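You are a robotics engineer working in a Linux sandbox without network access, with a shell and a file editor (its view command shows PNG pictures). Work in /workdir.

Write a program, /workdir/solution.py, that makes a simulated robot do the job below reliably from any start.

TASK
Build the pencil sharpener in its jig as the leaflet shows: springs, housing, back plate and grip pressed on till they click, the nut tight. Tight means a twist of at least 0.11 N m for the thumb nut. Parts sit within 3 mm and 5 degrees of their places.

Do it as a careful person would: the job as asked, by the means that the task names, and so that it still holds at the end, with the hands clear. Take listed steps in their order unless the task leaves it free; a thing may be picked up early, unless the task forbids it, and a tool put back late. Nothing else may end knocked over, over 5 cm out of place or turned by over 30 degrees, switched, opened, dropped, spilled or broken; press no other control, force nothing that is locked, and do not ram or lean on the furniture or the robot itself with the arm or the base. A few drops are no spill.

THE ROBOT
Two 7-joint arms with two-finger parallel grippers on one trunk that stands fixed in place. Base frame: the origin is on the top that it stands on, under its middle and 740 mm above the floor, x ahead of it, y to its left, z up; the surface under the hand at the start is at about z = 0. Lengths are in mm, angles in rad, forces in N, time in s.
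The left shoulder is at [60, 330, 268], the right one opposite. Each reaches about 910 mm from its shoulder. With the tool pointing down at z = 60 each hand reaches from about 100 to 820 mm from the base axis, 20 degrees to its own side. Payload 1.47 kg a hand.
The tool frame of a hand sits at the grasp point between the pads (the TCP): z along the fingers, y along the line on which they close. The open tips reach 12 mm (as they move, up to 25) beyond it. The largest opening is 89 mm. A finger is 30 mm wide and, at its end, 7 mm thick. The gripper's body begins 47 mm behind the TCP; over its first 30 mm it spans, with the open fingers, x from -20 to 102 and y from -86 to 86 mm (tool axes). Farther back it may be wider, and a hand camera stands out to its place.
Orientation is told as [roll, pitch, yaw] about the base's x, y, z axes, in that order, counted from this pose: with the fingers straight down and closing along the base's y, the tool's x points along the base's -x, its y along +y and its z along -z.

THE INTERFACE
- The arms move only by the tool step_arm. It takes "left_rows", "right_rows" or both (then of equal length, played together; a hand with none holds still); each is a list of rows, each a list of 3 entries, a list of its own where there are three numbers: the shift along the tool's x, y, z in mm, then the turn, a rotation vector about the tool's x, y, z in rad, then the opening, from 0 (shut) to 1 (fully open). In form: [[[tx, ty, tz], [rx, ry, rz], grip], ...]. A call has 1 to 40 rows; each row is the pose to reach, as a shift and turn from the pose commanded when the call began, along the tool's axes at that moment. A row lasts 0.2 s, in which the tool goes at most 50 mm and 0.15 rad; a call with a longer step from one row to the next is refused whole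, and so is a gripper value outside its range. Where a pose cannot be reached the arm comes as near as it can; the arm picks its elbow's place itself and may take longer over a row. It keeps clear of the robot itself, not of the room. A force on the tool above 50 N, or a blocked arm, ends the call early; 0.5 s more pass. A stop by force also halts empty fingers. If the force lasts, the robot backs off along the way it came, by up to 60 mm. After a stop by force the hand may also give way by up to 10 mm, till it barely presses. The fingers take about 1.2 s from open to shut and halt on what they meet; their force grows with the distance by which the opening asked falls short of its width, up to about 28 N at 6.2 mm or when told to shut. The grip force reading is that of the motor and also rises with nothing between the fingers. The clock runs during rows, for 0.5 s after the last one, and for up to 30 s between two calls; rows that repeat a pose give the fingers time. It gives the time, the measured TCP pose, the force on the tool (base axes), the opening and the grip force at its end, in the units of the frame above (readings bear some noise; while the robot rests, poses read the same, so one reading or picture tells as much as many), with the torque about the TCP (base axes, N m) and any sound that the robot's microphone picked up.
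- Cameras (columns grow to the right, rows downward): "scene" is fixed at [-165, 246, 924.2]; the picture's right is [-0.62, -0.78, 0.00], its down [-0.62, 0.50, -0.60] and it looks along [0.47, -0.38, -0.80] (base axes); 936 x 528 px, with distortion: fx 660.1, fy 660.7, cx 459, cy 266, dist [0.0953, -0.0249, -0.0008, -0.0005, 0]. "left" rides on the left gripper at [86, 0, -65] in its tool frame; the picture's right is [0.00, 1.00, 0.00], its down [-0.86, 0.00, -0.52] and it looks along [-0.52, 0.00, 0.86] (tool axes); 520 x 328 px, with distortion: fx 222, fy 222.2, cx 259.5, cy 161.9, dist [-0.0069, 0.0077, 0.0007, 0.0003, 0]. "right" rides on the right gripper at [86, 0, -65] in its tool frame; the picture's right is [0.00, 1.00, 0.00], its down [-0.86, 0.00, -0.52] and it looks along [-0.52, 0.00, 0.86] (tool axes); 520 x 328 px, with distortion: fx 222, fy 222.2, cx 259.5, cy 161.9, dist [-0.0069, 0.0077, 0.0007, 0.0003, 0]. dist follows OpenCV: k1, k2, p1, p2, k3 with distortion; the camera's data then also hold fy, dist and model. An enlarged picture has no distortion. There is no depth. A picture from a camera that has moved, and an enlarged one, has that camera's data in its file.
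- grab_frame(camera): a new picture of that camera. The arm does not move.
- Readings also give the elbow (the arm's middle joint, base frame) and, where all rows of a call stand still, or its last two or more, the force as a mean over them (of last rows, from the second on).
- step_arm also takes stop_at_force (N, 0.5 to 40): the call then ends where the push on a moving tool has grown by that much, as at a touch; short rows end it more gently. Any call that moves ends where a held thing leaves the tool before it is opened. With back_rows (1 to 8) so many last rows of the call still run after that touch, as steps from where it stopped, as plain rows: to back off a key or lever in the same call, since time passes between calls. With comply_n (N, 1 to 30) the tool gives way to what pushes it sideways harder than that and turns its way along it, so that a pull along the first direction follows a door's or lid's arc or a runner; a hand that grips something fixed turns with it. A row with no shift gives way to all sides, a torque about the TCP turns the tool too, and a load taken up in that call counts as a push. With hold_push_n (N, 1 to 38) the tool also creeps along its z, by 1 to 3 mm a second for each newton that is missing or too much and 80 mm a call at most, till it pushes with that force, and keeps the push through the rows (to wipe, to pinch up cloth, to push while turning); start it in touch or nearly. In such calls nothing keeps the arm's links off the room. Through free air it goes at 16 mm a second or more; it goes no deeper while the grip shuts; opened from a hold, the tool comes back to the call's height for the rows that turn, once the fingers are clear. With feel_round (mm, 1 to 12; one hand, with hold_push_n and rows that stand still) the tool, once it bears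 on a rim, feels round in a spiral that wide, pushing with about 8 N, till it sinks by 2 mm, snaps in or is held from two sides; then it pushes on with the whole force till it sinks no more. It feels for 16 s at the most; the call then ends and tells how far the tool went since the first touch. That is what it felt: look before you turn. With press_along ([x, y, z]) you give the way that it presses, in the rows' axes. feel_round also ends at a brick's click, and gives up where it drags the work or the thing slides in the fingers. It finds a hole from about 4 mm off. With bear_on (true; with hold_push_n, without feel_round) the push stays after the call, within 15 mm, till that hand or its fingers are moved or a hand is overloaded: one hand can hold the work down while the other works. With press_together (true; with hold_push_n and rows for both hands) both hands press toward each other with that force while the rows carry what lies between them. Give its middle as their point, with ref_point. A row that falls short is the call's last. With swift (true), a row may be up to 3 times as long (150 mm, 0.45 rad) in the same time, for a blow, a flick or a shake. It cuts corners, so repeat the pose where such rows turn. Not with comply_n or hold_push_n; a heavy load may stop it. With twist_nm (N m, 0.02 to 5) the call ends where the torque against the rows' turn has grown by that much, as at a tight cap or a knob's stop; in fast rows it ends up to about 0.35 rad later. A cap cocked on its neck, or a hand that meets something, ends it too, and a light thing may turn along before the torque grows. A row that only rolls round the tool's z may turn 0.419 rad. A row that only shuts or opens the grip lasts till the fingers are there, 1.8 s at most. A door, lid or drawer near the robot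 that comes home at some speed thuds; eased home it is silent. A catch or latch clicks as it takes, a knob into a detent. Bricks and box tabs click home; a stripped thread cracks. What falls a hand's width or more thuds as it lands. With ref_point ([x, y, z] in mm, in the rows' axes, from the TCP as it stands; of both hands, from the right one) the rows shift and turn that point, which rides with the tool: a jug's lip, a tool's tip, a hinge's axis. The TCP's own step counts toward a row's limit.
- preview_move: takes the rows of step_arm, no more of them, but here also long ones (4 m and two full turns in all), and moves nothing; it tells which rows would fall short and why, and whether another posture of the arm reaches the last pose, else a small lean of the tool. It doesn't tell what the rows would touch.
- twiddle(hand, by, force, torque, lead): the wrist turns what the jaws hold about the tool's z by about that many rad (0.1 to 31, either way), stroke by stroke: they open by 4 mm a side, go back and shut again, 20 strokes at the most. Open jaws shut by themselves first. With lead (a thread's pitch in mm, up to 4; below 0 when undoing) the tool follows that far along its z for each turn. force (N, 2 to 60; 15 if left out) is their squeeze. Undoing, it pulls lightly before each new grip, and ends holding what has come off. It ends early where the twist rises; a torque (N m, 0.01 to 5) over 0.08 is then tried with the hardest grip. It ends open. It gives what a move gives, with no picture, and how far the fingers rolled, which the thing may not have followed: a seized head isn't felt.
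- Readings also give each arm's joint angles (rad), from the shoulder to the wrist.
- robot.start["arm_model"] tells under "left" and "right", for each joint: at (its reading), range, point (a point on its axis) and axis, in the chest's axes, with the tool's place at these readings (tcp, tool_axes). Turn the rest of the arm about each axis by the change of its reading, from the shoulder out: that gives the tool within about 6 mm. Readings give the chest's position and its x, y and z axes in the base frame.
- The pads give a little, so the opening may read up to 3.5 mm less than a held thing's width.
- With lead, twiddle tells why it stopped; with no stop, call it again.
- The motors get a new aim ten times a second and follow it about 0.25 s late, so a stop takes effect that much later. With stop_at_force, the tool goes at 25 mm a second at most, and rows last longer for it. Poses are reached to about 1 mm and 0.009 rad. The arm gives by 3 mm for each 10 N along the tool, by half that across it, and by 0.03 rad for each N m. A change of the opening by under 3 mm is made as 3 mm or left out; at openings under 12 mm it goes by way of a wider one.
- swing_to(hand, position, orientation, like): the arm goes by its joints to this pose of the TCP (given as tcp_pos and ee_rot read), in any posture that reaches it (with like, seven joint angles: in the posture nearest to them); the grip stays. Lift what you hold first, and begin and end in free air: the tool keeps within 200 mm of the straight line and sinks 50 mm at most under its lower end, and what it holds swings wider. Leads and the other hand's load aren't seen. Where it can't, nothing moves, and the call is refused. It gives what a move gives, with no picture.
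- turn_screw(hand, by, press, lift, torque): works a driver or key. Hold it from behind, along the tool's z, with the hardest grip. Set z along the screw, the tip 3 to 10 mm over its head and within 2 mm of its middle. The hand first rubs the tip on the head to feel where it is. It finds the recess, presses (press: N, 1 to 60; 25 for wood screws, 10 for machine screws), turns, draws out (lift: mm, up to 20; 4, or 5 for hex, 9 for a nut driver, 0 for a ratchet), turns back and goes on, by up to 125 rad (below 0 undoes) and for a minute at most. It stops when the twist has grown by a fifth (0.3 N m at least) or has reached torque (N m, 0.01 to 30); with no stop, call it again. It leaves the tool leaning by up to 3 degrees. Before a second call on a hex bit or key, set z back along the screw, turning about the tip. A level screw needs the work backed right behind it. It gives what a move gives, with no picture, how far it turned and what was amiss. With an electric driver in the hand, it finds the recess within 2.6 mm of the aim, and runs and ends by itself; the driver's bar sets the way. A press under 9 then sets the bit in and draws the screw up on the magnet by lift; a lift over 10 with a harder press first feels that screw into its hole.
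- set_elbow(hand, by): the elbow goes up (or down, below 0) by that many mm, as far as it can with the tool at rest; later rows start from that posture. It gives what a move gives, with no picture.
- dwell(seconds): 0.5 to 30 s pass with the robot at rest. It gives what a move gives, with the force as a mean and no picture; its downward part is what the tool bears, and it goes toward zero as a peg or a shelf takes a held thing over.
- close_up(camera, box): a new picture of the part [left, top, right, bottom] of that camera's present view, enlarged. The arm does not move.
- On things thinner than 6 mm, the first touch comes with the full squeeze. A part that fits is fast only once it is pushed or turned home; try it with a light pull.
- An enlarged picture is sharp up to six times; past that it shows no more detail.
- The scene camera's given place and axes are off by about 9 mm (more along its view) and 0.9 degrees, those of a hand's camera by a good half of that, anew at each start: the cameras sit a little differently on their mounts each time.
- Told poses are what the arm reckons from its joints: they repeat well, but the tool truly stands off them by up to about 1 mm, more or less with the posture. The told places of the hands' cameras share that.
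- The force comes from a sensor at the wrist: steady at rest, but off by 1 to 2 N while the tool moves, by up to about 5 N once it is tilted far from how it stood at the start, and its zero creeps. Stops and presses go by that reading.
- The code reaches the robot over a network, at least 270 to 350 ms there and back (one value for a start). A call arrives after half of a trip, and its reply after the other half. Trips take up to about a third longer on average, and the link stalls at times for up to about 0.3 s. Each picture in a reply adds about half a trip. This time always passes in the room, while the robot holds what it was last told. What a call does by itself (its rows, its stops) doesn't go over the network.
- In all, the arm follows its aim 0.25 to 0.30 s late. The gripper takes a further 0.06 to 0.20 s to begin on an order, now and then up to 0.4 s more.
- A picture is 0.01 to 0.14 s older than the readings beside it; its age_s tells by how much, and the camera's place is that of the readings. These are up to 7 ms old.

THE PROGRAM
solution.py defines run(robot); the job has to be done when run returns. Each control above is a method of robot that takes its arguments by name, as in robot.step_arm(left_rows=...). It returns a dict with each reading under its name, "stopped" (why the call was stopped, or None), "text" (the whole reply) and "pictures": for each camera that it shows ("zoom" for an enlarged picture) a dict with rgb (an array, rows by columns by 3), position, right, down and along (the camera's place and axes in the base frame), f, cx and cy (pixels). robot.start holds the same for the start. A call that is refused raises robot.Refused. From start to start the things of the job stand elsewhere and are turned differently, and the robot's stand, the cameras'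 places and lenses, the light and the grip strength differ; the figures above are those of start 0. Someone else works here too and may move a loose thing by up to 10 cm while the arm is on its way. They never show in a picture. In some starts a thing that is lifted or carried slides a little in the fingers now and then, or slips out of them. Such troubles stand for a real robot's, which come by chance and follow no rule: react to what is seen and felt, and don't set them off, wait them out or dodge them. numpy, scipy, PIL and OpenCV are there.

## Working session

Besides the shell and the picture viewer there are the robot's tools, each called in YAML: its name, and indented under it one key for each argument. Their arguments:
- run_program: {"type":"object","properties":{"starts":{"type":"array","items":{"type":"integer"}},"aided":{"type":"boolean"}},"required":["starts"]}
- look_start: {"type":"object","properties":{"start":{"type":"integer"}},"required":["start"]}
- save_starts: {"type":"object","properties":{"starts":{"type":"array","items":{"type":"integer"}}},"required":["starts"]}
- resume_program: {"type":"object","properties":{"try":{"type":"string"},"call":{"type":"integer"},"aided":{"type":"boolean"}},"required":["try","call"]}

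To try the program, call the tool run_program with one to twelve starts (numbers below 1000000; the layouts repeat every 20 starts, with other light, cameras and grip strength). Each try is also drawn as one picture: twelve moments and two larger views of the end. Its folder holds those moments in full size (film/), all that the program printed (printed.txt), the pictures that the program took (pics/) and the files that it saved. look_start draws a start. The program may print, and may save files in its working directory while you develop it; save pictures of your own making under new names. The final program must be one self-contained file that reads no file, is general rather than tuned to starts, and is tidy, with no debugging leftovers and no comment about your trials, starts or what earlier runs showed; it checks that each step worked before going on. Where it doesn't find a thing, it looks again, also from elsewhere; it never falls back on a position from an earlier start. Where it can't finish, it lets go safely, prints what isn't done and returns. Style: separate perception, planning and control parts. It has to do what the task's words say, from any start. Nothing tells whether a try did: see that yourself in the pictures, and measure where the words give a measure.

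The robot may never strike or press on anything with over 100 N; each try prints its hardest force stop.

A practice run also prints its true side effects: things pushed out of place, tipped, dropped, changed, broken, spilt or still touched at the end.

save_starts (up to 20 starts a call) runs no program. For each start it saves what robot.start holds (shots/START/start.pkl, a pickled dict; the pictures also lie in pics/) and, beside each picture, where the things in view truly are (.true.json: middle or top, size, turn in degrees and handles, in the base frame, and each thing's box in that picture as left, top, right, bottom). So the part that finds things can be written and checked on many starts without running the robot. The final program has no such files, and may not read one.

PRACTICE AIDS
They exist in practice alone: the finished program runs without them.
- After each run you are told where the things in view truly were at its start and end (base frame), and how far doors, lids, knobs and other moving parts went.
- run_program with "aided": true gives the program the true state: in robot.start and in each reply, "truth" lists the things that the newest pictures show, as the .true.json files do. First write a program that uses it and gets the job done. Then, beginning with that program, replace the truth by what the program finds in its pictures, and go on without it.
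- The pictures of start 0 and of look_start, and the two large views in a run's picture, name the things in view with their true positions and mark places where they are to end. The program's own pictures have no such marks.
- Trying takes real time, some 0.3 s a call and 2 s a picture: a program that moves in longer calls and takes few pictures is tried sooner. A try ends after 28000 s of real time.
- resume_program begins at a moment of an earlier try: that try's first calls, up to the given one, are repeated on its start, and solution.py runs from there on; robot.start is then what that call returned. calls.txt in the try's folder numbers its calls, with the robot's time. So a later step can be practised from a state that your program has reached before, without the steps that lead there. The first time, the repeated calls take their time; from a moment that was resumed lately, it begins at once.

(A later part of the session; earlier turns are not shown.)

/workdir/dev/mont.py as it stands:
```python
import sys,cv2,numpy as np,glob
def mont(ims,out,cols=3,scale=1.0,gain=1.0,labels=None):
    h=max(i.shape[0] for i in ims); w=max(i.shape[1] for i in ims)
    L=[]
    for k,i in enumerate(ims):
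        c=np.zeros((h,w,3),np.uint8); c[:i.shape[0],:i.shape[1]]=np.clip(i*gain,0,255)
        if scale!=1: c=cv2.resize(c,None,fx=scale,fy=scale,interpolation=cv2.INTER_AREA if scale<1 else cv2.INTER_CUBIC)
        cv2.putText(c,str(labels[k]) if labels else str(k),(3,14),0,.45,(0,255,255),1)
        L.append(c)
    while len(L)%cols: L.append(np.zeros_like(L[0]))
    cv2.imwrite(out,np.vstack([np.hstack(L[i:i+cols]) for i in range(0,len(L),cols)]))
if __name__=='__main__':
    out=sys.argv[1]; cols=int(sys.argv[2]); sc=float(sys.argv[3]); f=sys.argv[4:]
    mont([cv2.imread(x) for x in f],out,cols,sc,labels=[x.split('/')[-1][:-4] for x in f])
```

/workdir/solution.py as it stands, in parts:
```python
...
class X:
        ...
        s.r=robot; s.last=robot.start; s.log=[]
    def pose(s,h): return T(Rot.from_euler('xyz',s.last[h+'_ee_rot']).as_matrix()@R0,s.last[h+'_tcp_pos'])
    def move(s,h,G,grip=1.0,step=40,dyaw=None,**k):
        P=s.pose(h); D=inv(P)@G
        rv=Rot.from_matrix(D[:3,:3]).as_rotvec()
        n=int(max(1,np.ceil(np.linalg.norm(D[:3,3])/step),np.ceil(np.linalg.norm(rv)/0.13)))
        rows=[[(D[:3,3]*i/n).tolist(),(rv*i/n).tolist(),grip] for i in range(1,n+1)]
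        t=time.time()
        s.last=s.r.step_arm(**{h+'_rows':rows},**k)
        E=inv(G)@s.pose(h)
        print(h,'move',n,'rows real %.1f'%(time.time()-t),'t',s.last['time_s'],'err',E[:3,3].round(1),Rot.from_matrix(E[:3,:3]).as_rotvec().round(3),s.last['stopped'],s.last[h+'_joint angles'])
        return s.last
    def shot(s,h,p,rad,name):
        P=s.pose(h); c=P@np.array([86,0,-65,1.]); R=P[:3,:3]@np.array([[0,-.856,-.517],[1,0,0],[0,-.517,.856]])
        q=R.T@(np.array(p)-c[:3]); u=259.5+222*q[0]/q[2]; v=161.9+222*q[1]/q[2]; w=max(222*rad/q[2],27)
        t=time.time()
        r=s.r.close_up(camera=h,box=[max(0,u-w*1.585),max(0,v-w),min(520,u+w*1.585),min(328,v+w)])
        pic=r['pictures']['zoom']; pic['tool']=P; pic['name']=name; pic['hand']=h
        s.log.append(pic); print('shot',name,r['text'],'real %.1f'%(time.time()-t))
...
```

View /workdir/pics/m.png

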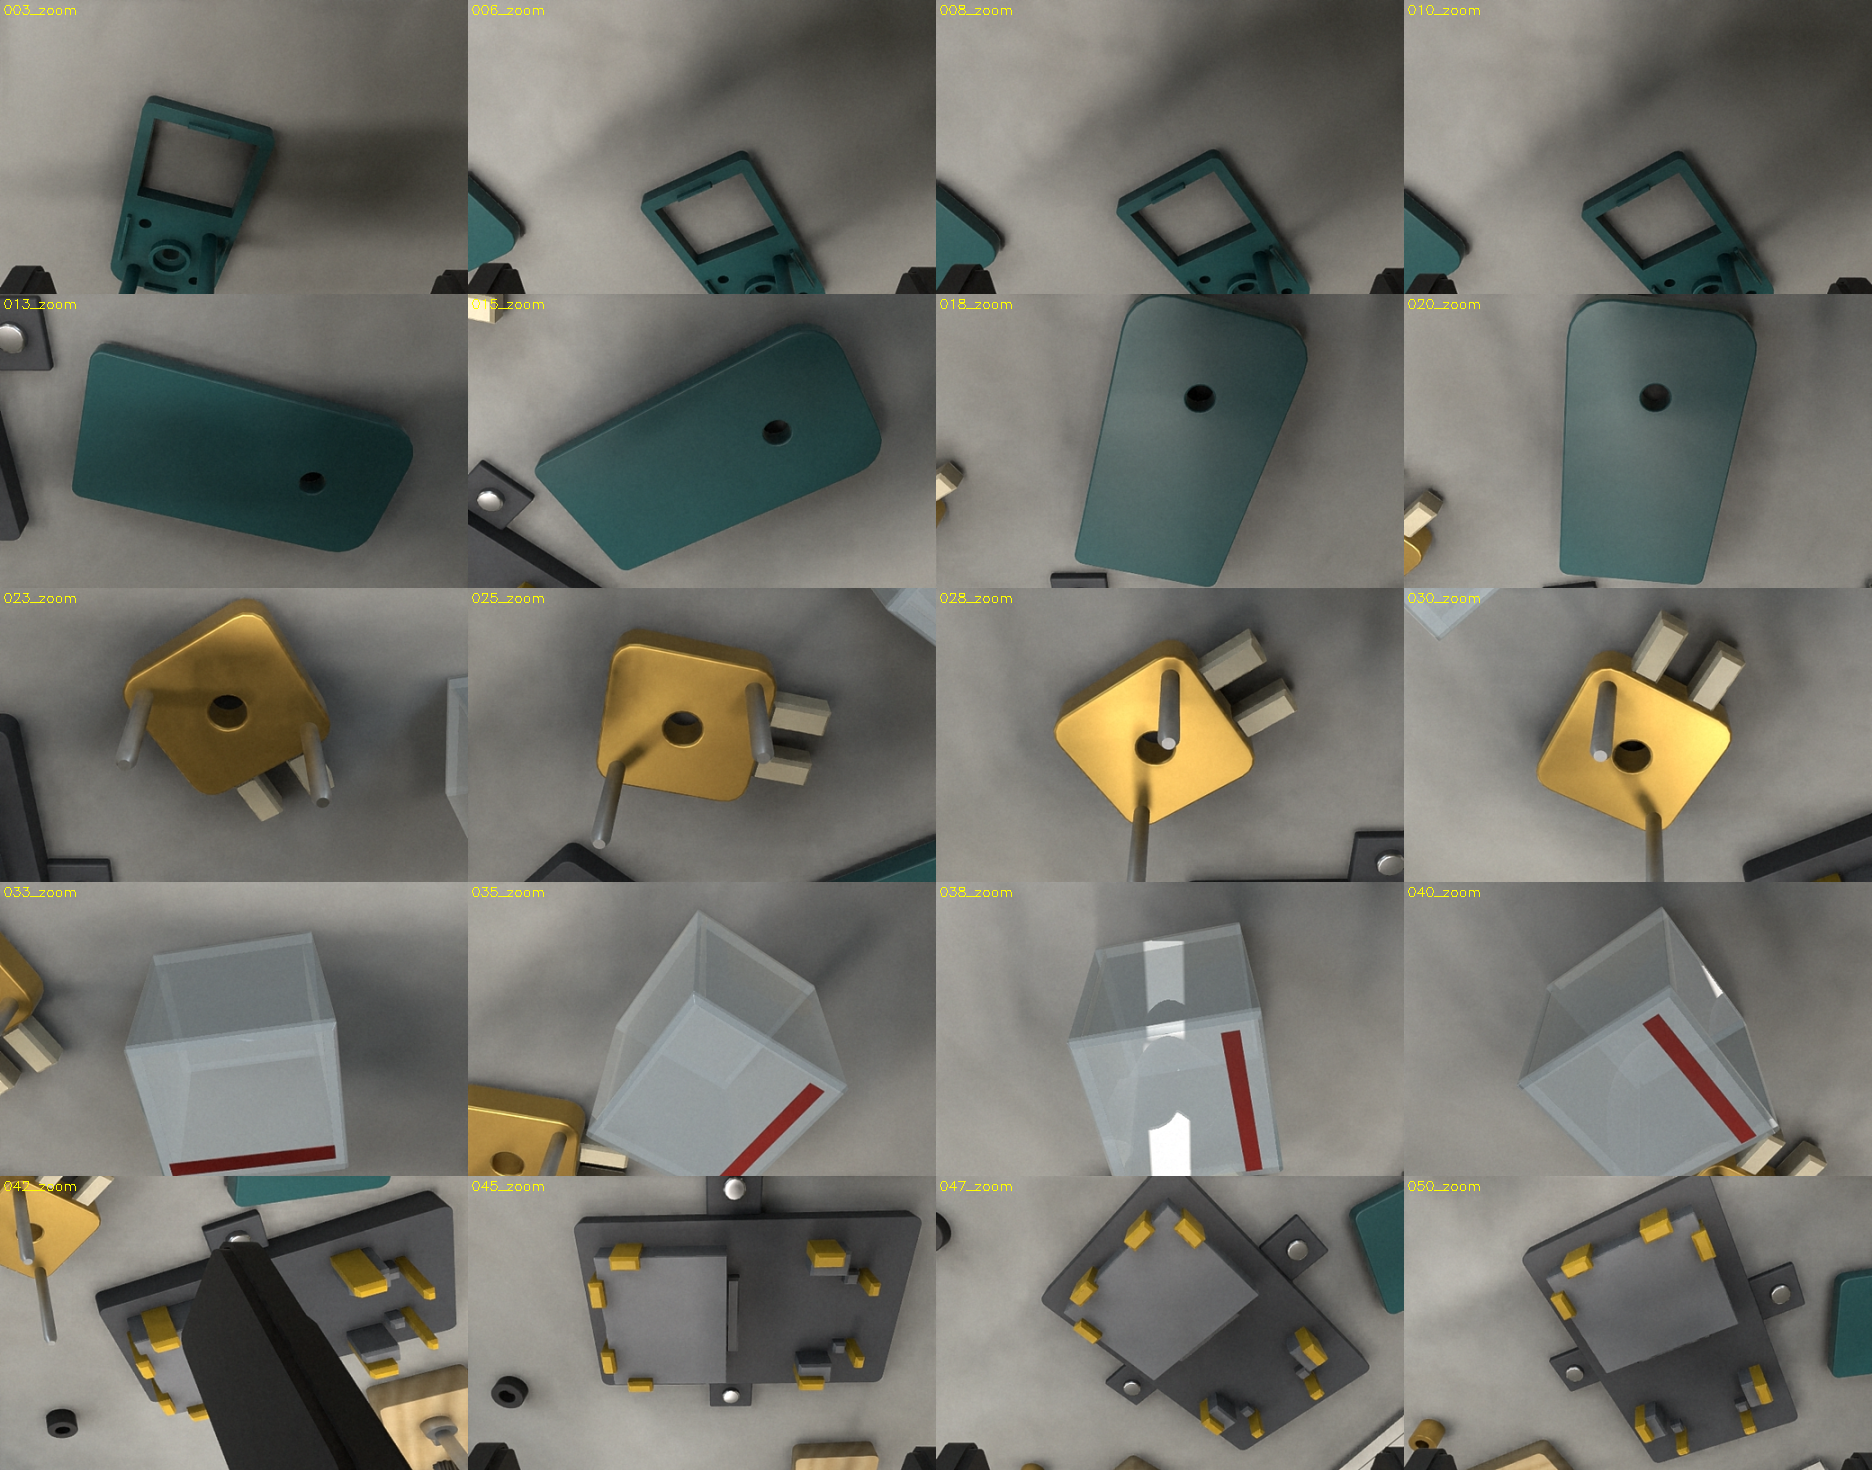

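```bash
cd /workdir; cat > dev/x1.py <<'EOF'
import numpy as np, cv2, time, pickle, os
from scipy.spatial.transform import Rotation as Rot
R0=np.diag([-1.,1,-1])
def T(R=np.eye(3),p=(0,0,0)):
    M=np.eye(4);M[:3,:3]=R;M[:3,3]=p;return M
def down(p,yaw=0,pitch=0,roll=0): return T(Rot.from_euler('xyz',[roll,pitch,yaw]).as_matrix()@R0,p)
def inv(M): return np.linalg.inv(M)
class Kin:
    def __init__(s,m,chest):
        s.at=np.array(m['at']); s.lim=np.array(m['range']); s.pt=np.array(m['point'])+chest; s.ax=np.array(m['axis']); s.ax/=np.linalg.norm(s.ax,axis=1)[:,None]
        s.M=T(Rot.from_matrix(np.array(m['tool_axes']).T).as_matrix(),np.array(m['tcp'])+chest)
    def fk(s,q):
        n=len(q); R=np.tile(np.eye(3),(n,1,1)); t=np.zeros((n,3)); P=[];A=[]
        for j in range(7):
            p=R@s.pt[j]+t; P.append(p); A.append(R@s.ax[j])
            R=R@Rot.from_rotvec(np.outer(q[:,j]-s.at[j],s.ax[j])).as_matrix(); t=p-R@s.pt[j]
        return R@s.M[:3,:3],R@s.M[:3,3]+t,np.stack(P,1),np.stack(A,1)
    def ik(s,G,q):
        q=q.copy()
        for it in range(40):
            R,p,P,A=s.fk(q)
            e=np.c_[G[:3,3]-p,300*Rot.from_matrix(G[:3,:3]@R.transpose(0,2,1)).as_rotvec()]
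            J=np.concatenate([np.cross(A,p[:,None]-P),300*A],2).transpose(0,2,1); J[:,:,2]=0
            d=(J.transpose(0,2,1)@np.linalg.solve(J@J.transpose(0,2,1)+100*np.eye(6),e[...,None]))[...,0]
            q+=d/np.maximum(1,np.abs(d).max(1,keepdims=True)/.5)
        q=(q-s.lim.mean(1)+np.pi)%(2*np.pi)+s.lim.mean(1)-np.pi
        ok=(np.linalg.norm(e,axis=1)<1)&(q>s.lim[:,0]+.03).all(1)&(q<s.lim[:,1]-.03).all(1)
        return q[ok]
    def best(s,G):
        d=G[:3,3]-s.pt[0]; az=np.arctan2(d[1],d[0])*s.ax[0,2]
        seeds=np.array([[az-j3,.3,j3,2.2,0,.8,j7] for j3 in [0,.3,-.3,.6,-.6,1,-1] for j7 in [-2,0,2]])
        q=s.ik(G,seeds)
        if not len(q): return None
        c=np.abs(q[:,2])+np.abs(q[:,4])+5*np.maximum(0,np.abs(q[:,6])-2.8)
        return q[c.argmin()]
class X:
    def __init__(s,robot):
        s.r=robot; s.last=robot.start; s.log=[]
        s.kin={h:Kin(robot.start['arm_model'][h],np.array(robot.start['chest position'])) for h in ['left','right']}
        s.truth={}; s.note(robot.start)
    def note(s,r):
        k=0
        for t in r.get('truth',[]):
            n=t['name']
            if n=='feed spring': n+=str(k); k+=1
            s.truth[n]=t
    def pose(s,h): return T(Rot.from_euler('xyz',s.last[h+'_ee_rot']).as_matrix()@R0,s.last[h+'_tcp_pos'])
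    def move(s,h,G,grip=1.0,step=40,**k):
        P=s.pose(h); D=inv(P)@G
        rv=Rot.from_matrix(D[:3,:3]).as_rotvec()
        n=int(max(1,np.ceil(np.linalg.norm(D[:3,3])/step),np.ceil(np.linalg.norm(rv)/0.13)))
        rows=[[(D[:3,3]*i/n).tolist(),(rv*i/n).tolist(),grip] for i in range(1,n+1)]
        s.last=s.r.step_arm(**{h+'_rows':rows},**k); s.rep(h,G,'move')
        return s.last
    def rep(s,h,G,w):
        E=inv(G)@s.pose(h)
        print(h,w,'t',s.last['time_s'],'err',E[:3,3].round(1),Rot.from_matrix(E[:3,:3]).as_rotvec().round(3),s.last['stopped'],s.last[h+'_joint angles'])
    def swing(s,h,G):
        q=s.kin[h].best(G)
        if q is None: print('no ik'); return False
        try:
            s.last=s.r.swing_to(hand=h,position=G[:3,3].tolist(),orientation=Rot.from_matrix(G[:3,:3]@R0).as_euler('xyz').tolist(),like=q.tolist())
        except s.r.Refused as e:
            print('refused',e); return False
        s.rep(h,G,'swing'); return True
    def shot(s,h,p,rad,name):
        P=s.pose(h); c=P@np.array([86,0,-65,1.]); R=P[:3,:3]@np.array([[0,-.856,-.517],[1,0,0],[0,-.517,.856]])
        q=R.T@(np.array(p)-c[:3]); u=259.5+222*q[0]/q[2]; v=161.9+222*q[1]/q[2]; w=max(222*rad/q[2],27)
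        r=s.r.close_up(camera=h,box=[max(0,u-w*1.585),max(0,v-w),min(520,u+w*1.585),min(328,v+w)])
        s.keep(r,'zoom',h,name)
    def keep(s,r,k,h,name):
        pic=r['pictures'][k]; pic['tool']=s.pose(h) if h!='scene' else None; pic['name']=name; pic['hand']=h; pic['truth']=r.get('truth'); pic['q']=s.last.get(h+'_joint angles')
        s.log.append(pic); s.note(r)
    def wide(s,h,name='wide'): s.keep(s.r.grab_frame(camera=h),h,h,name)
    def look(s,h,p,yaw,height,rad,name,pitch=0,ahead=0):
        G=down([0,0,0],yaw,pitch); R=G[:3,:3]; a=R@np.array([-np.sin(.543+ahead),0,np.cos(.543+ahead)]); c=R@np.array([86,0,-65])
        d=(height+c[2]-p[2])/-a[2]
        G[:3,3]=np.array(p)-a*d-c
        if not s.swing(h,G): return False
        s.last=s.r.dwell(seconds=.5)
        if rad: s.shot(h,p,rad,name)
        else: s.wide(h,name)
        return True
    def dump(s,n): pickle.dump(s.log,open(n,'wb'))
EOF
cat dev/x1.py > solution.py; cat >> solution.py <<'EOF'
def run(robot):
    x=X(robot)
    x.move('left',down([330,250,300]))
    x.move('right',down([300,-480,300]))
    x.wide('right'); x.wide('scene'); x.move('right',down([330,-480,300],.0,.5)); x.wide('right')
    print(x.truth.keys())
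    for n,rad,h in [('crank grip',18,60),('crank',30,60),('ring gear',30,70),('bush',14,70),('feed spring1',22,110),('fluted roller',22,110),('spindle',48,120),('thumb nut',18,60)]:
        if n not in x.truth: continue
        for yaw in ([1.0,2.2,-1.0,-2.2] if h<100 else [.6,1.5,-.5,-1.4]):
            x.look('right',x.truth[n]['centre'],yaw,h,rad,n)
        P=x.pose('right'); P[2,3]=150; x.move('right',P)
    x.dump('a.pkl')
EOF
```

```text
(no output)
```

run_program:
  starts: [10]
  aided: true

```text
start 10: the program ran to its end; ended at 161 s after 86 calls; force stops 0; side effects: none; picture: runs/005_start10/film.png
truly, at the start (base frame, mm): chuck middle [225.0, -1.0, 23.0], turned -95.0 degrees; front plate middle [215.0, 159.0, 29.0], turned -104.0 degrees; bush middle [248.0, -220.0, 7.0], turned -89.0 degrees; spindle middle [309.0, -230.0, 44.0], turned -78.0 degrees; fluted roller middle [320.0, -281.0, 26.0], turned -78.0 degrees; ring gear middle [167.0, -366.0, 4.0], turned -48.0 degrees; clear drawer middle [143.0, -9.0, 27.0], turned -100.0 degrees; collar middle [214.0, -299.0, 4.0], turned -70.0 degrees; crank middle [227.0, -469.0, 12.0], turned -98.0 degrees; feed spring middle [329.0, -325.0, 27.0], turned -78.0 degrees; feed spring middle [339.0, -369.0, 27.0], turned -78.0 degrees; housing middle [350.0, 270.0, 26.0], turned -84.0 degrees; back plate middle [341.0, 82.0, 6.0], turned -5.0 degrees; thumb nut middle [194.0, -546.0, 7.0], turned -89.0 degrees; crank grip middle [237.0, -351.0, 13.0], turned -112.0 degrees; leaflet middle [530.0, -234.0, 133.0], turned -100.0 degrees
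truly, at the end (base frame, mm): chuck middle [225.0, -1.0, 23.0], turned -95.0 degrees; front plate middle [215.0, 159.0, 29.0], turned -104.0 degrees; bush middle [248.0, -220.0, 7.0], turned -89.0 degrees; spindle middle [314.0, -208.0, 44.0], turned -77.0 degrees; fluted roller middle [338.0, -254.0, 26.0], turned -63.0 degrees; ring gear middle [167.0, -366.0, 4.0], turned -48.0 degrees; clear drawer middle [143.0, -9.0, 27.0], turned -100.0 degrees; collar middle [214.0, -299.0, 4.0], turned -70.0 degrees; crank middle [227.0, -469.0, 12.0], turned -98.0 degrees; feed spring middle [358.0, -293.0, 27.0], turned -65.0 degrees; feed spring middle [377.0, -335.0, 27.0], turned -71.0 degrees; housing middle [350.0, 270.0, 26.0], turned -84.0 degrees; back plate middle [341.0, 82.0, 6.0], turned -5.0 degrees; thumb nut middle [194.0, -546.0, 7.0], turned -89.0 degrees; crank grip middle [237.0, -351.0, 13.0], turned -112.0 degrees; pegged block middle [344.0, -268.0, 12.0], turned -63.0 degrees
-0.2  0.   0.2] [-0.002  0.004  0.   ] None [0.717, -0.967, -0.216, 2.985, -0.201, 1.119, -0.264]
right swing t 64.2 err [0.4 0.4 0. ] [-0.002 -0.     0.001] None [-0.075, -0.337, 0.056, 2.752, 0.03, 0.726, 2.498]
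right swing t 68.4 err [-0.1  0.5 -0.2] [ 0.     0.    -0.001] None [-0.023, -0.326, -0.003, 2.744, -0.002, 0.724, 1.614]
right swing t 76.4 err [ 0.8 -0.2  0. ] [-0.004  0.    -0.001] None [0.009, -0.339, -0.021, 2.756, -0.007, 0.724, -2.649]
right swing t 80.4 err [-0.2 -0.4  0.2] [-0.001  0.    -0.001] None [0.009, -0.33, -0.016, 2.749, -0.007, 0.721, -1.742]
right move t 83.8 err [ 0.1 -0.3 -0.5] [-0.001  0.    -0.   ] None [0.012, -0.428, -0.019, 2.693, -0.01, 0.873, -1.742]
right swing t 90.0 err [ 0.2  0.3 -0.1] [ 0.     0.005 -0.004] None [0.201, -0.456, 0.07, 2.843, 0.042, 0.757, 2.772]
right swing t 94.1 err [-0.5 -0.   0. ] [-0.    -0.004 -0.001] None [0.23, -0.445, 0.026, 2.838, 0.021, 0.749, 1.88]
right swing t 101.9 err [-0.1 -0.6  0.2] [-0.002  0.002 -0.005] None [0.302, -0.454, -0.03, 2.845, -0.016, 0.749, -2.36]
right swing t 106.0 err [ 0.2 -0.4 -0.3] [0.    0.    0.003] None [0.279, -0.442, 0.002, 2.834, 0.002, 0.749, -1.459]
right move t 109.1 err [-0.1  0.5 -0.1] [-0.003  0.    -0.001] None [0.281, -0.543, 0.0, 2.775, 0.0, 0.904, -1.459]
right swing t 115.1 err [ 0.   0.  -0.1] [ 0.004  0.002 -0.   ] None [0.131, -0.517, 0.344, 2.833, 0.227, 0.817, 2.819]
right swing t 119.0 err [ 0.1  0.6 -0.4] [ 0.003  0.002 -0.003] None [0.468, -0.499, -0.016, 2.841, -0.014, 0.796, 2.101]
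right swing t 126.8 err [ 0.1 -0.2  0.3] [-0.002  0.003  0.001] None [0.476, -0.494, -0.035, 2.84, -0.019, 0.796, -2.183]
right swing t 131.1 err [-0.1  0.1  0.2] [-0.     0.002  0.002] None [0.431, -0.497, 0.014, 2.841, 0.012, 0.796, -1.307]
right move t 134.2 err [-0.3 -0.8 -0.7] [-0.002  0.002  0.   ] None [0.431, -0.576, 0.01, 2.796, 0.01, 0.92, -1.309]
right swing t 138.2 err [-0.1  0.4 -0.3] [-0.    -0.003 -0.002] None [-0.983, -0.435, 0.024, 3.014, 0.024, 0.564, 1.159]
right swing t 142.7 err [-0.3  0.2 -0.2] [ 0.002 -0.002 -0.002] None [-1.014, -0.475, -0.009, 3.042, -0.005, 0.576, -0.079]
right swing t 149.1 err [ 0.5 -0.3  0.2] [ 0.003  0.002 -0.002] None [-1.525, -0.396, 0.616, 2.934, 0.412, 0.578, 2.84]
right swing t 157.7 err [-0.2 -0.1  0.3] [-0.002 -0.     0.001] None [-1.018, -0.379, -0.063, 2.976, -0.044, 0.543, -1.981]
right move t 161.1 err [0.5 0.  0. ] [-0.002 -0.002 -0.002] None [-1.035, -0.674, -0.035, 2.855, -0.026, 0.956, -1.988]
```

```bash
cd /workdir; head -22 runs/005*/printed.txt | cut -c1-170; python3 - <<'EOF'
import pickle,sys
sys.path.insert(0,'dev')
from mont import mont
L=pickle.load(open('runs/005_start10/a.pkl','rb'))
for i,p in enumerate(L):
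    t=[ (t['centre'],t['yaw']) for t in p['truth'] if t['name'] in('pegged block','fluted roller')]
    print(i,p['name'],p['tool'][:3,3] if p['tool'] is not None else '',round(p['f']),t) if i<8 else 0
Z=[p for p in L if p['name']!='wide']
mont([p['rgb'][:,60:460,::-1] for p in Z[:16]],'pics/m.png',4,1,labels=[p['name'] for p in Z[:16]])
mont([p['rgb'][:,60:460,::-1] for p in Z[16:]],'pics/m2.png',4,1,labels=[p['name'] for p in Z[16:]])
EOF
```

```text
left move t 2.1 err [ 0.4  0.2 -0.1] [0. 0. 0.] None [0.511, -0.7, -0.162, 2.426, -0.105, 1.41, -2.737]
right move t 5.4 err [ 0.3 -1.   0.5] [0. 0. 0.] None [-1.129, -0.756, 0.4, 2.414, 0.272, 1.447, 2.278]
right move t 8.3 err [-0.3  1.2 -0.9] [ 0.001 -0.006  0.002] None [-1.246, -0.283, 0.782, 2.028, -0.045, 1.751, 2.616]
dict_keys(['chuck', 'front plate', 'bush', 'spindle', 'fluted roller', 'ring gear', 'clear drawer', 'collar', 'crank', 'feed spring0', 'feed spring1', 'housing', 'back pl
no ik
no ik
no ik
no ik
right move t 10.8 err [ 1.5 -0.2  0.9] [ 0.     0.002 -0.   ] None [-1.222, -0.089, 0.836, 2.334, -0.126, 1.33, 2.798]
right swing t 13.4 err [ 0.8 -0.5 -0. ] [0.002 0.002 0.002] None [-0.628, -0.607, 0.023, 3.121, 0.019, 0.627, 1.518]
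right swing t 18.4 err [0.6 0.6 0.2] [0.003 0.    0.001] None [-0.042, -0.951, -0.965, 3.108, -0.944, 0.969, 0.866]
right swing t 25.6 err [-0.2 -0.5 -0. ] [ 0.002 -0.002  0.003] None [-0.682, -0.503, -0.049, 3.061, -0.047, 0.583, -2.824]
right swing t 30.0 err [-0.1  0.3 -0.1] [-0.002 -0.002  0.001] None [-0.78, -0.588, 0.01, 3.11, 0.005, 0.618, -1.719]
right move t 33.7 err [-0.1 -0.7 -0.3] [-0.001 -0.002 -0.   ] None [-0.768, -0.897, -0.007, 2.965, -0.009, 1.07, -1.712]
no ik
no ik
no ik
no ik
right move t 34.8 err [ 0.1  0.1 -0.2] [0.001 0.002 0.   ] None [-0.766, -0.894, -0.007, 2.962, -0.009, 1.072, -1.71]
right swing t 40.8 err [-0.4  0.4  0. ] [-0.004 -0.     0.003] None [0.515, -0.595, 0.047, 3.077, 0.049, 0.661, 2.66]
right swing t 45.2 err [-0.5  0.1 -0.4] [ 0.003 -0.    -0.001] None [0.574, -0.656, -0.003, 3.11, -0.003, 0.686, 1.513]
right swing t 51.9 err [0.2 0.1 0. ] [-0.002 -0.002 -0.   ] None [0.518, -0.642, -0.038, 3.103, -0.04, 0.681, -1.625]
0 wide [ 299.7 -481.   299.5] 222 [([320.0, -281.0, 26.0], -78.0), ([323.0, -295.0, 12.0], -78.0)]
1 wide  696 [([320.0, -281.0, 26.0], -78.0), ([323.0, -295.0, 12.0], -78.0)]
2 wide [ 330.7 -478.8  300.7] 222 [([320.0, -281.0, 26.0], -78.0), ([323.0, -295.0, 12.0], -78.0)]
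3 crank [ 236.5 -455.    60. ] 723 [([320.0, -281.0, 26.0], -78.0), ([323.0, -295.0, 12.0], -78.0)]
4 crank [ 216.4 -455.5   59.8] 721 [([320.0, -281.0, 26.0], -78.0), ([323.0, -295.0, 12.0], -78.0)]
5 crank [ 236.3 -484.4   60.1] 719 [([320.0, -281.0, 26.0], -78.0), ([323.0, -295.0, 12.0], -78.0)]
6 crank [ 216.8 -483.5   60.1] 720 [([320.0, -281.0, 26.0], -78.0), ([323.0, -295.0, 12.0], -78.0)]
7 bush [ 252.7 -212.1   70.1] 1345 [([320.0, -281.0, 26.0], -78.0), ([323.0, -295.0, 12.0], -78.0)]
```

View /workdir/pics/m.png

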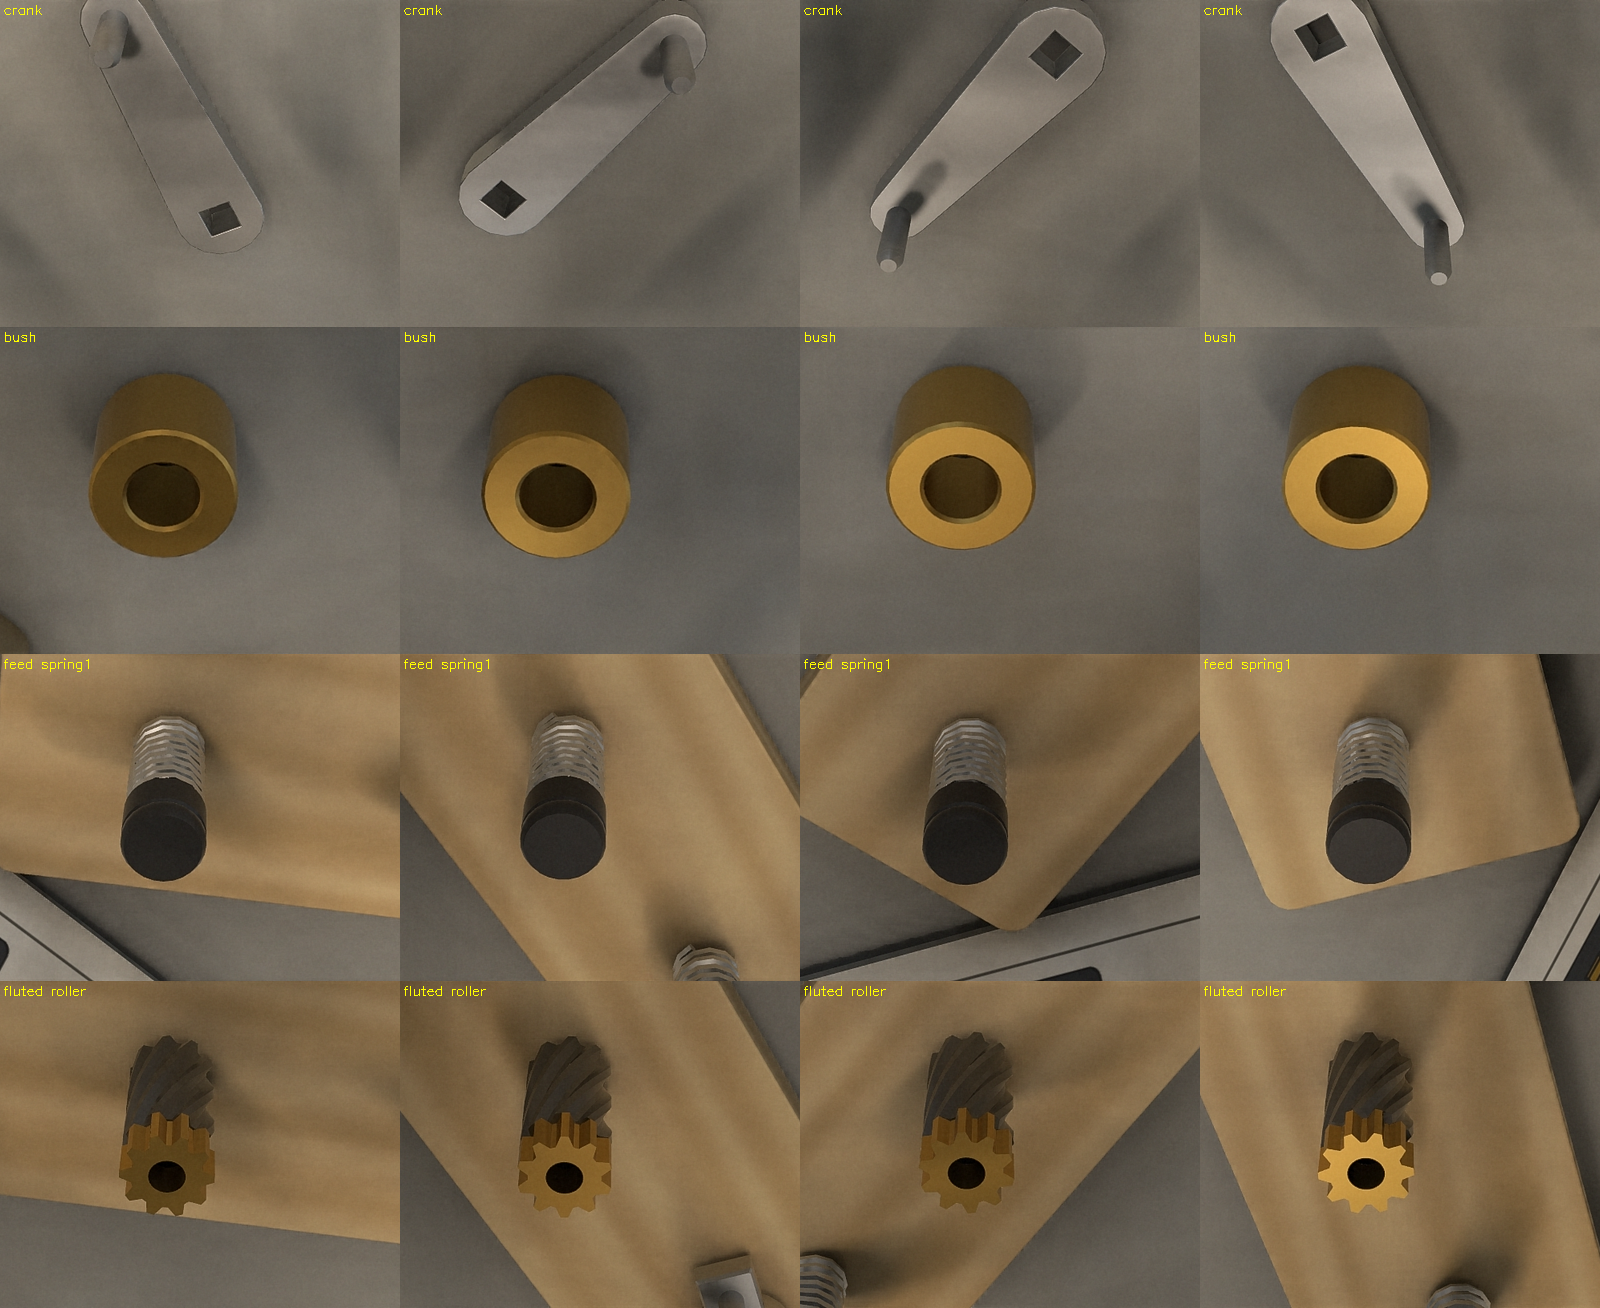

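View /workdir/pics/m2.png

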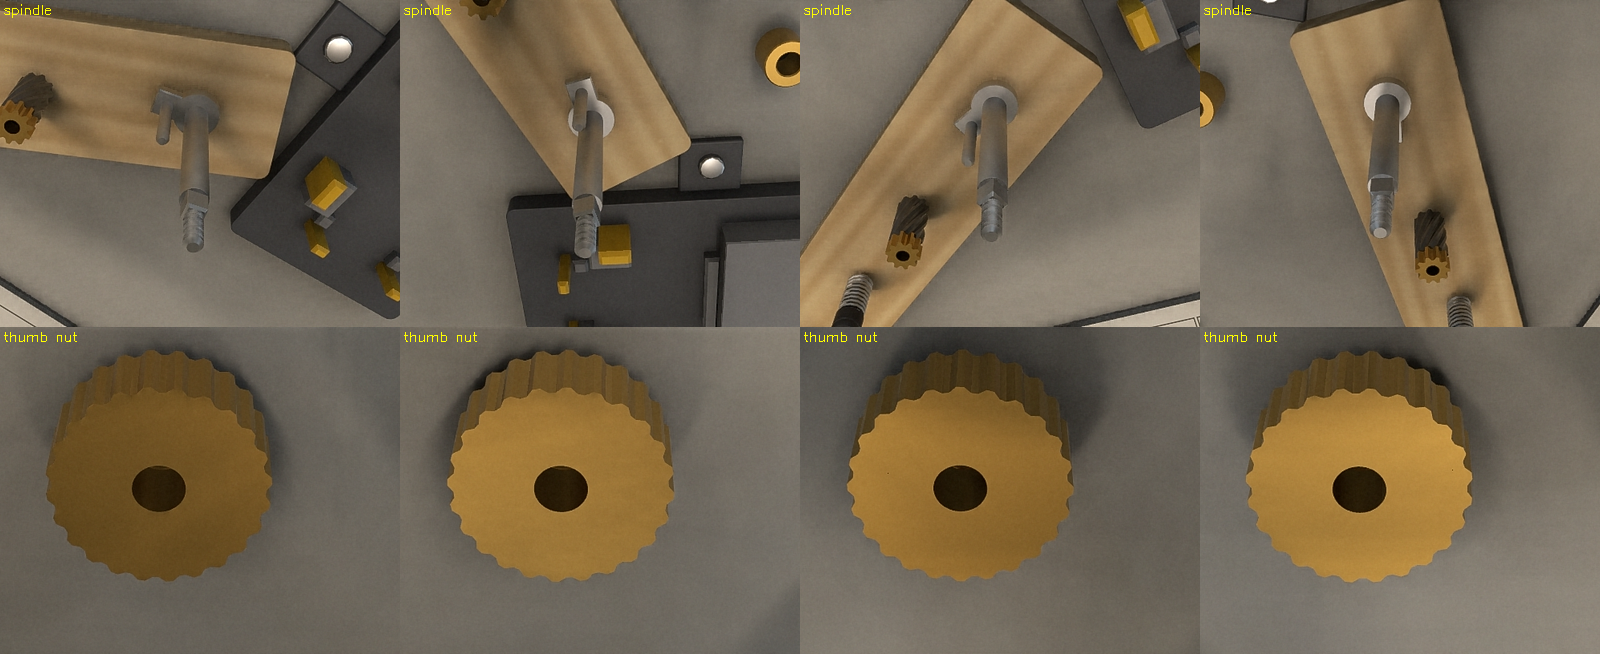

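```bash
cd /workdir; cat >> dev/x1.py <<'EOF'
def swing_any(x,h,G):
    k=x.kin[h]; rng=np.random.default_rng(0); q0=np.array(x.last[h+'_joint angles'])
    seeds=q0+rng.normal(0,1,(200,7))*[.7,.5,.6,.6,2,1,2]
    q=k.ik(G,seeds)
    if not len(q): print('no ik'); return False
    R,p,P,A=k.fk(q)
    c=np.abs(q-q0)@[1,1,1,1,.4,.4,.1]+np.maximum(0,450-P[:,3,2])/50
    try:
        x.last=x.r.swing_to(hand=h,position=G[:3,3].tolist(),orientation=Rot.from_matrix(G[:3,:3]@R0).as_euler('xyz').tolist(),like=q[c.argmin()].tolist())
    except x.r.Refused as e:
        print('refused',e); return False
    x.rep(h,G,'swing'); return True
def scene_shot(x,p,rad,name,h):
    c=x.r.start['pictures']['scene']; q=np.array([c['right'],c['down'],c['along']])@(np.array(p)-c['position'])
    uv,_=cv2.projectPoints(q[None],np.zeros(3),np.zeros(3),np.array([[c['f'],0,c['cx']],[0,c['fy'],c['cy']],[0,0,1]]),c['dist']); u,v=uv[0,0]
    w=max(c['f']*rad/q[2],44)
    r=x.r.close_up(camera='scene',box=[u-w*1.77,v-w,u+w*1.77,v+w]); x.keep(r,'zoom',h,name); x.log[-1]['hand']='scene'; x.log[-1]['grip']=x.last[h+'_grip_width']
def show_pose(x,h,mode,off=0):
    c=x.r.start['pictures']['scene']; P=np.array([300.,-20,520]); a=P-c['position']; a/=np.linalg.norm(a)
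    z=np.array([0,-1. if h=='left' else 1,0]); z-=a*(a@z); z/=np.linalg.norm(z)
    R=np.c_[a,np.cross(z,a),z]
    if mode=='y': R=R@Rot.from_rotvec([0,0,np.pi/2]).as_matrix()
    if mode=='u': R=R@Rot.from_rotvec([0,-1.0,0]).as_matrix()
    if mode=='d': R=R@Rot.from_rotvec([0,-1.5,0]).as_matrix()
    return T(R,P-R[:,2]*off),P
EOF
cat dev/x1.py > solution.py; cat >> solution.py <<'EOF'
def run(robot):
    x=X(robot)
    x.move('left',down([330,350,420]))
    x.move('right',down([300,-520,420]))
    h='left'
    G,P=show_pose(x,h,'x')
    swing_any(x,h,G)
    for g in [1,.7,.5,.3,.15,0]:
        x.last=robot.step_arm(left_rows=[[[0,0,0],[0,0,0],g]]); print(g,x.last['left_grip_width'],x.last['left_gripper_force'],x.last['time_s'])
        scene_shot(x,P-G[:3,2]*10,60,'fing %.2f'%g,h)
    scene_shot(x,P-G[:3,2]*80,150,'hand',h)
    for m in 'yud':
        G,P=show_pose(x,h,m)
        if swing_any(x,h,G):
            scene_shot(x,P,40,'fing '+m,h)
            scene_shot(x,P-G[:3,2]*80,150,'hand',h)
    x.dump('a.pkl')
EOF
```

```text
(no output)
```

run_program:
  starts: [8]
  aided: true

```text
start 8: the program crashed; ended at 23 s after 16 calls; force stops 0; side effects: none; picture: runs/006_start8/film.png
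truly, at the start (base frame, mm): chuck middle [169.0, -10.0, 23.0], turned -91.0 degrees; front plate middle [211.0, 184.0, 29.0], turned -73.0 degrees; bush middle [147.0, -149.0, 7.0], turned -54.0 degrees; spindle middle [312.0, -240.0, 44.0], turned -79.0 degrees; fluted roller middle [321.0, -291.0, 26.0], turned -79.0 degrees; ring gear middle [137.0, -243.0, 4.0], turned -51.0 degrees; clear drawer middle [173.0, 70.0, 27.0], turned -118.0 degrees; collar middle [253.0, -303.0, 4.0], turned -107.0 degrees; feed spring middle [330.0, -335.0, 27.0], turned -79.0 degrees; feed spring middle [338.0, -379.0, 27.0], turned -79.0 degrees; housing middle [278.0, 280.0, 26.0], turned -88.0 degrees; back plate middle [310.0, 41.0, 6.0], turned -3.0 degrees; crank grip middle [327.0, -499.0, 13.0], turned -56.0 degrees; leaflet middle [524.0, -123.0, 133.0], turned -84.0 degrees; pegged block middle [324.0, -305.0, 12.0], turned -79.0 degrees
truly, at the end (base frame, mm): chuck middle [169.0, -10.0, 23.0], turned -91.0 degrees; front plate middle [211.0, 184.0, 29.0], turned -73.0 degrees; bush middle [147.0, -149.0, 7.0], turned -54.0 degrees; spindle middle [312.0, -240.0, 44.0], turned -79.0 degrees; fluted roller middle [321.0, -291.0, 26.0], turned -79.0 degrees; ring gear middle [137.0, -243.0, 4.0], turned -51.0 degrees; clear drawer middle [173.0, 70.0, 27.0], turned -118.0 degrees; collar middle [253.0, -303.0, 4.0], turned -107.0 degrees; crank middle [240.0, -436.0, 12.0], turned -98.0 degrees; feed spring middle [330.0, -335.0, 27.0], turned -79.0 degrees; feed spring middle [338.0, -379.0, 27.0], turned -79.0 degrees; housing middle [278.0, 280.0, 26.0], turned -88.0 degrees; back plate middle [310.0, 41.0, 6.0], turned -3.0 degrees; crank grip middle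 [327.0, -499.0, 13.0], turned -56.0 degrees
left move t 3.5 err [-0.8 -0.9 -0.2] [0.002 0.    0.   ] None [0.468, -0.681, -0.305, 2.032, -0.194, 1.763, -2.951]
right move t 5.3 err [0.  0.2 0. ] [ 0.    -0.002  0.   ] None [-1.117, -0.555, 0.286, 1.967, 0.152, 1.709, 2.292]
left swing t 11.0 err [-0.3 -0.1  0.1] [ 0.003 -0.     0.   ] None [0.496, -0.695, 0.007, 2.485, 1.737, 1.141, 0.59]
1 88.8 0.0 12.1
0.7 62.1 0.0 14.0
0.5 44.0 0.1 15.9
0.3 26.9 0.1 17.8
0.15 12.8 0.1 19.7
0 0.0 22.3 21.6
Traceback (most recent call last):
  File "solution.py", line 120, in run
    scene_shot(x,P-G[:3,2]*80,150,'hand',h)
    ~~~~~~~~~~^^^^^^^^^^^^^^^^^^^^^^^^^^^^^
  File "solution.py", line 101, in scene_shot
    r=x.r.close_up(camera='scene',box=[u-w*1.77,v-w,u+w*1.77,v+w]); x.keep(r,'zoom',h,name); x.log[-1]['hand']='scene'; x.log[-1]['grip']=x.last[h+'_grip_width']
Refused: -81.58172908796075 is not a number from 0 to 528
```

```bash
cd /workdir; sed -i "s|box=\[u-w\*1.77,v-w,u+w\*1.77,v+w\]|box=[max(0,u-w*1.77),max(0,v-w),min(936,u+w*1.77),min(528,v+w)]|; s|P=np.array(\[300.,-20,520\])|P=np.array([250.,-20,500])|" dev/x1.py solution.py; python3 dev/mont.py pics/m.png 3 0.6 runs/006_start8/pics/*zoom.png
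```

```text
(no output)
```

View /workdir/pics/m.png

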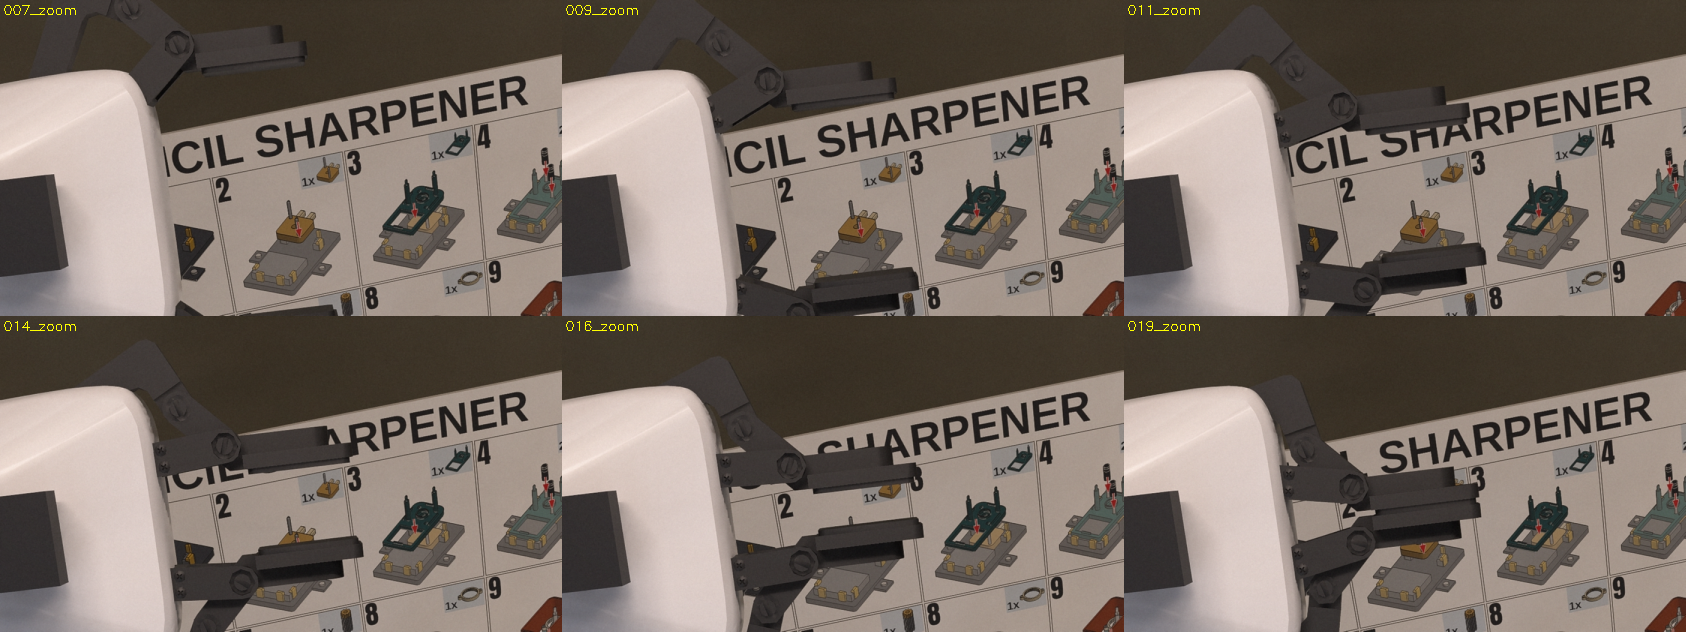

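```bash
cd /workdir; cat >> dev/x1.py <<'EOF'
def show_pose(x,h,mode,off=0):
    c=x.r.start['pictures']['scene']; P=np.array([140.,-170,520]) if h=='left' else np.array([150.,90,520]); a=P-c['position']; a/=np.linalg.norm(a)
    z=np.array([0,-1. if h=='left' else 1,0]); z-=a*(a@z); z/=np.linalg.norm(z)
    R=np.c_[a,np.cross(z,a),z]
    if mode=='y': R=R@Rot.from_rotvec([0,0,np.pi/2]).as_matrix()
    if mode=='u': R=R@Rot.from_rotvec([0,-.8,0]).as_matrix()@Rot.from_rotvec([0,0,.5]).as_matrix()
    if mode=='d': R=R@Rot.from_rotvec([0,-1.45,0]).as_matrix()
    return T(R,P-R[:,2]*off),P
def tip(w): return 12+np.sqrt(55**2-(w/2-8.93)**2)-42.04
def grip(x,h,g):
    x.last=x.r.step_arm(**{h+'_rows':[[[0,0,0],[0,0,0],g]]}); print('grip',g,x.last[h+'_grip_width'],x.last[h+'_gripper_force'])
def study(x,h,n,w,zt,rad,off=(0,0),dy=90,modes='xud',zc=None):
    t=x.truth[n]; a=np.radians(t['yaw']); c=np.array(t['centre'][:2])+np.array([[np.cos(a),-np.sin(a)],[np.sin(a),np.cos(a)]])@off
    yaw=a+np.radians(dy); yaw=(yaw+np.pi/2)%np.pi-np.pi/2
    z=zt+tip(w); g=min(1,(w+16)/88.8)
    print('==',n)
    if not x.swing(h,down([*c,200],yaw)): return
    x.wide(h); t=x.truth[n]; c=np.array(t['centre'][:2])+np.array([[np.cos(a),-np.sin(a)],[np.sin(a),np.cos(a)]])@off
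    x.move(h,down([*c,110],yaw),g); x.move(h,down([*c,z],yaw),g,step=15); grip(x,h,0)
    x.shot(h,t['centre'],rad,n+' grasp')
    x.move(h,down([*c,z+40],yaw),0,step=10); x.move(h,down([*c,330],yaw),0)
    d=z-t['centre'][2]
    for m in modes:
        G,P=show_pose(x,h,m,d)
        if swing_any(x,h,G): scene_shot(x,P,rad,n+' '+m,h)
    x.swing(h,down([*c,330],yaw)); x.move(h,down([*c,z+30],yaw),0); x.move(h,down([*c,z+.5],yaw),0,step=8,stop_at_force=8); grip(x,h,g); x.move(h,down([*c,200],yaw),g)
EOF
cat dev/x1.py > solution.py; cat >> solution.py <<'EOF'
def run(robot):
    x=X(robot)
    x.move('left',down([330,350,420])); x.swing('left',down([100,700,350],1.))
    x.move('right',down([300,-520,420])); x.wide('right'); x.wide('scene')
    h='right'
    try:
        for m in 'xy':
            G,P=show_pose(x,h,m)
            swing_any(x,h,G)
            for g in ([.6,.15] if m=='x' else [0]):
                grip(x,h,g); scene_shot(x,P,42,'fing %.2f'%g,h)
            scene_shot(x,P-G[:3,2]*80,130,'hand',h)
        study(x,h,'chuck',46,2,42,off=(0,-8.5))
        study(x,h,'front plate',58,1.5,60,off=(0,-15))
        study(x,h,'housing',58,30,60)
        study(x,h,'back plate',58,4,60)
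        study(x,h,'clear drawer',46,35,40)
        study(x,h,'feed spring1',11,33,20)
        study(x,h,'fluted roller',12,33,20)
        study(x,h,'spindle',8,70,50,off=(-3.5,0))
        study(x,h,'crank grip',17,17,20)
    finally: x.dump('a.pkl')
EOF
```

```text
(no output)
```

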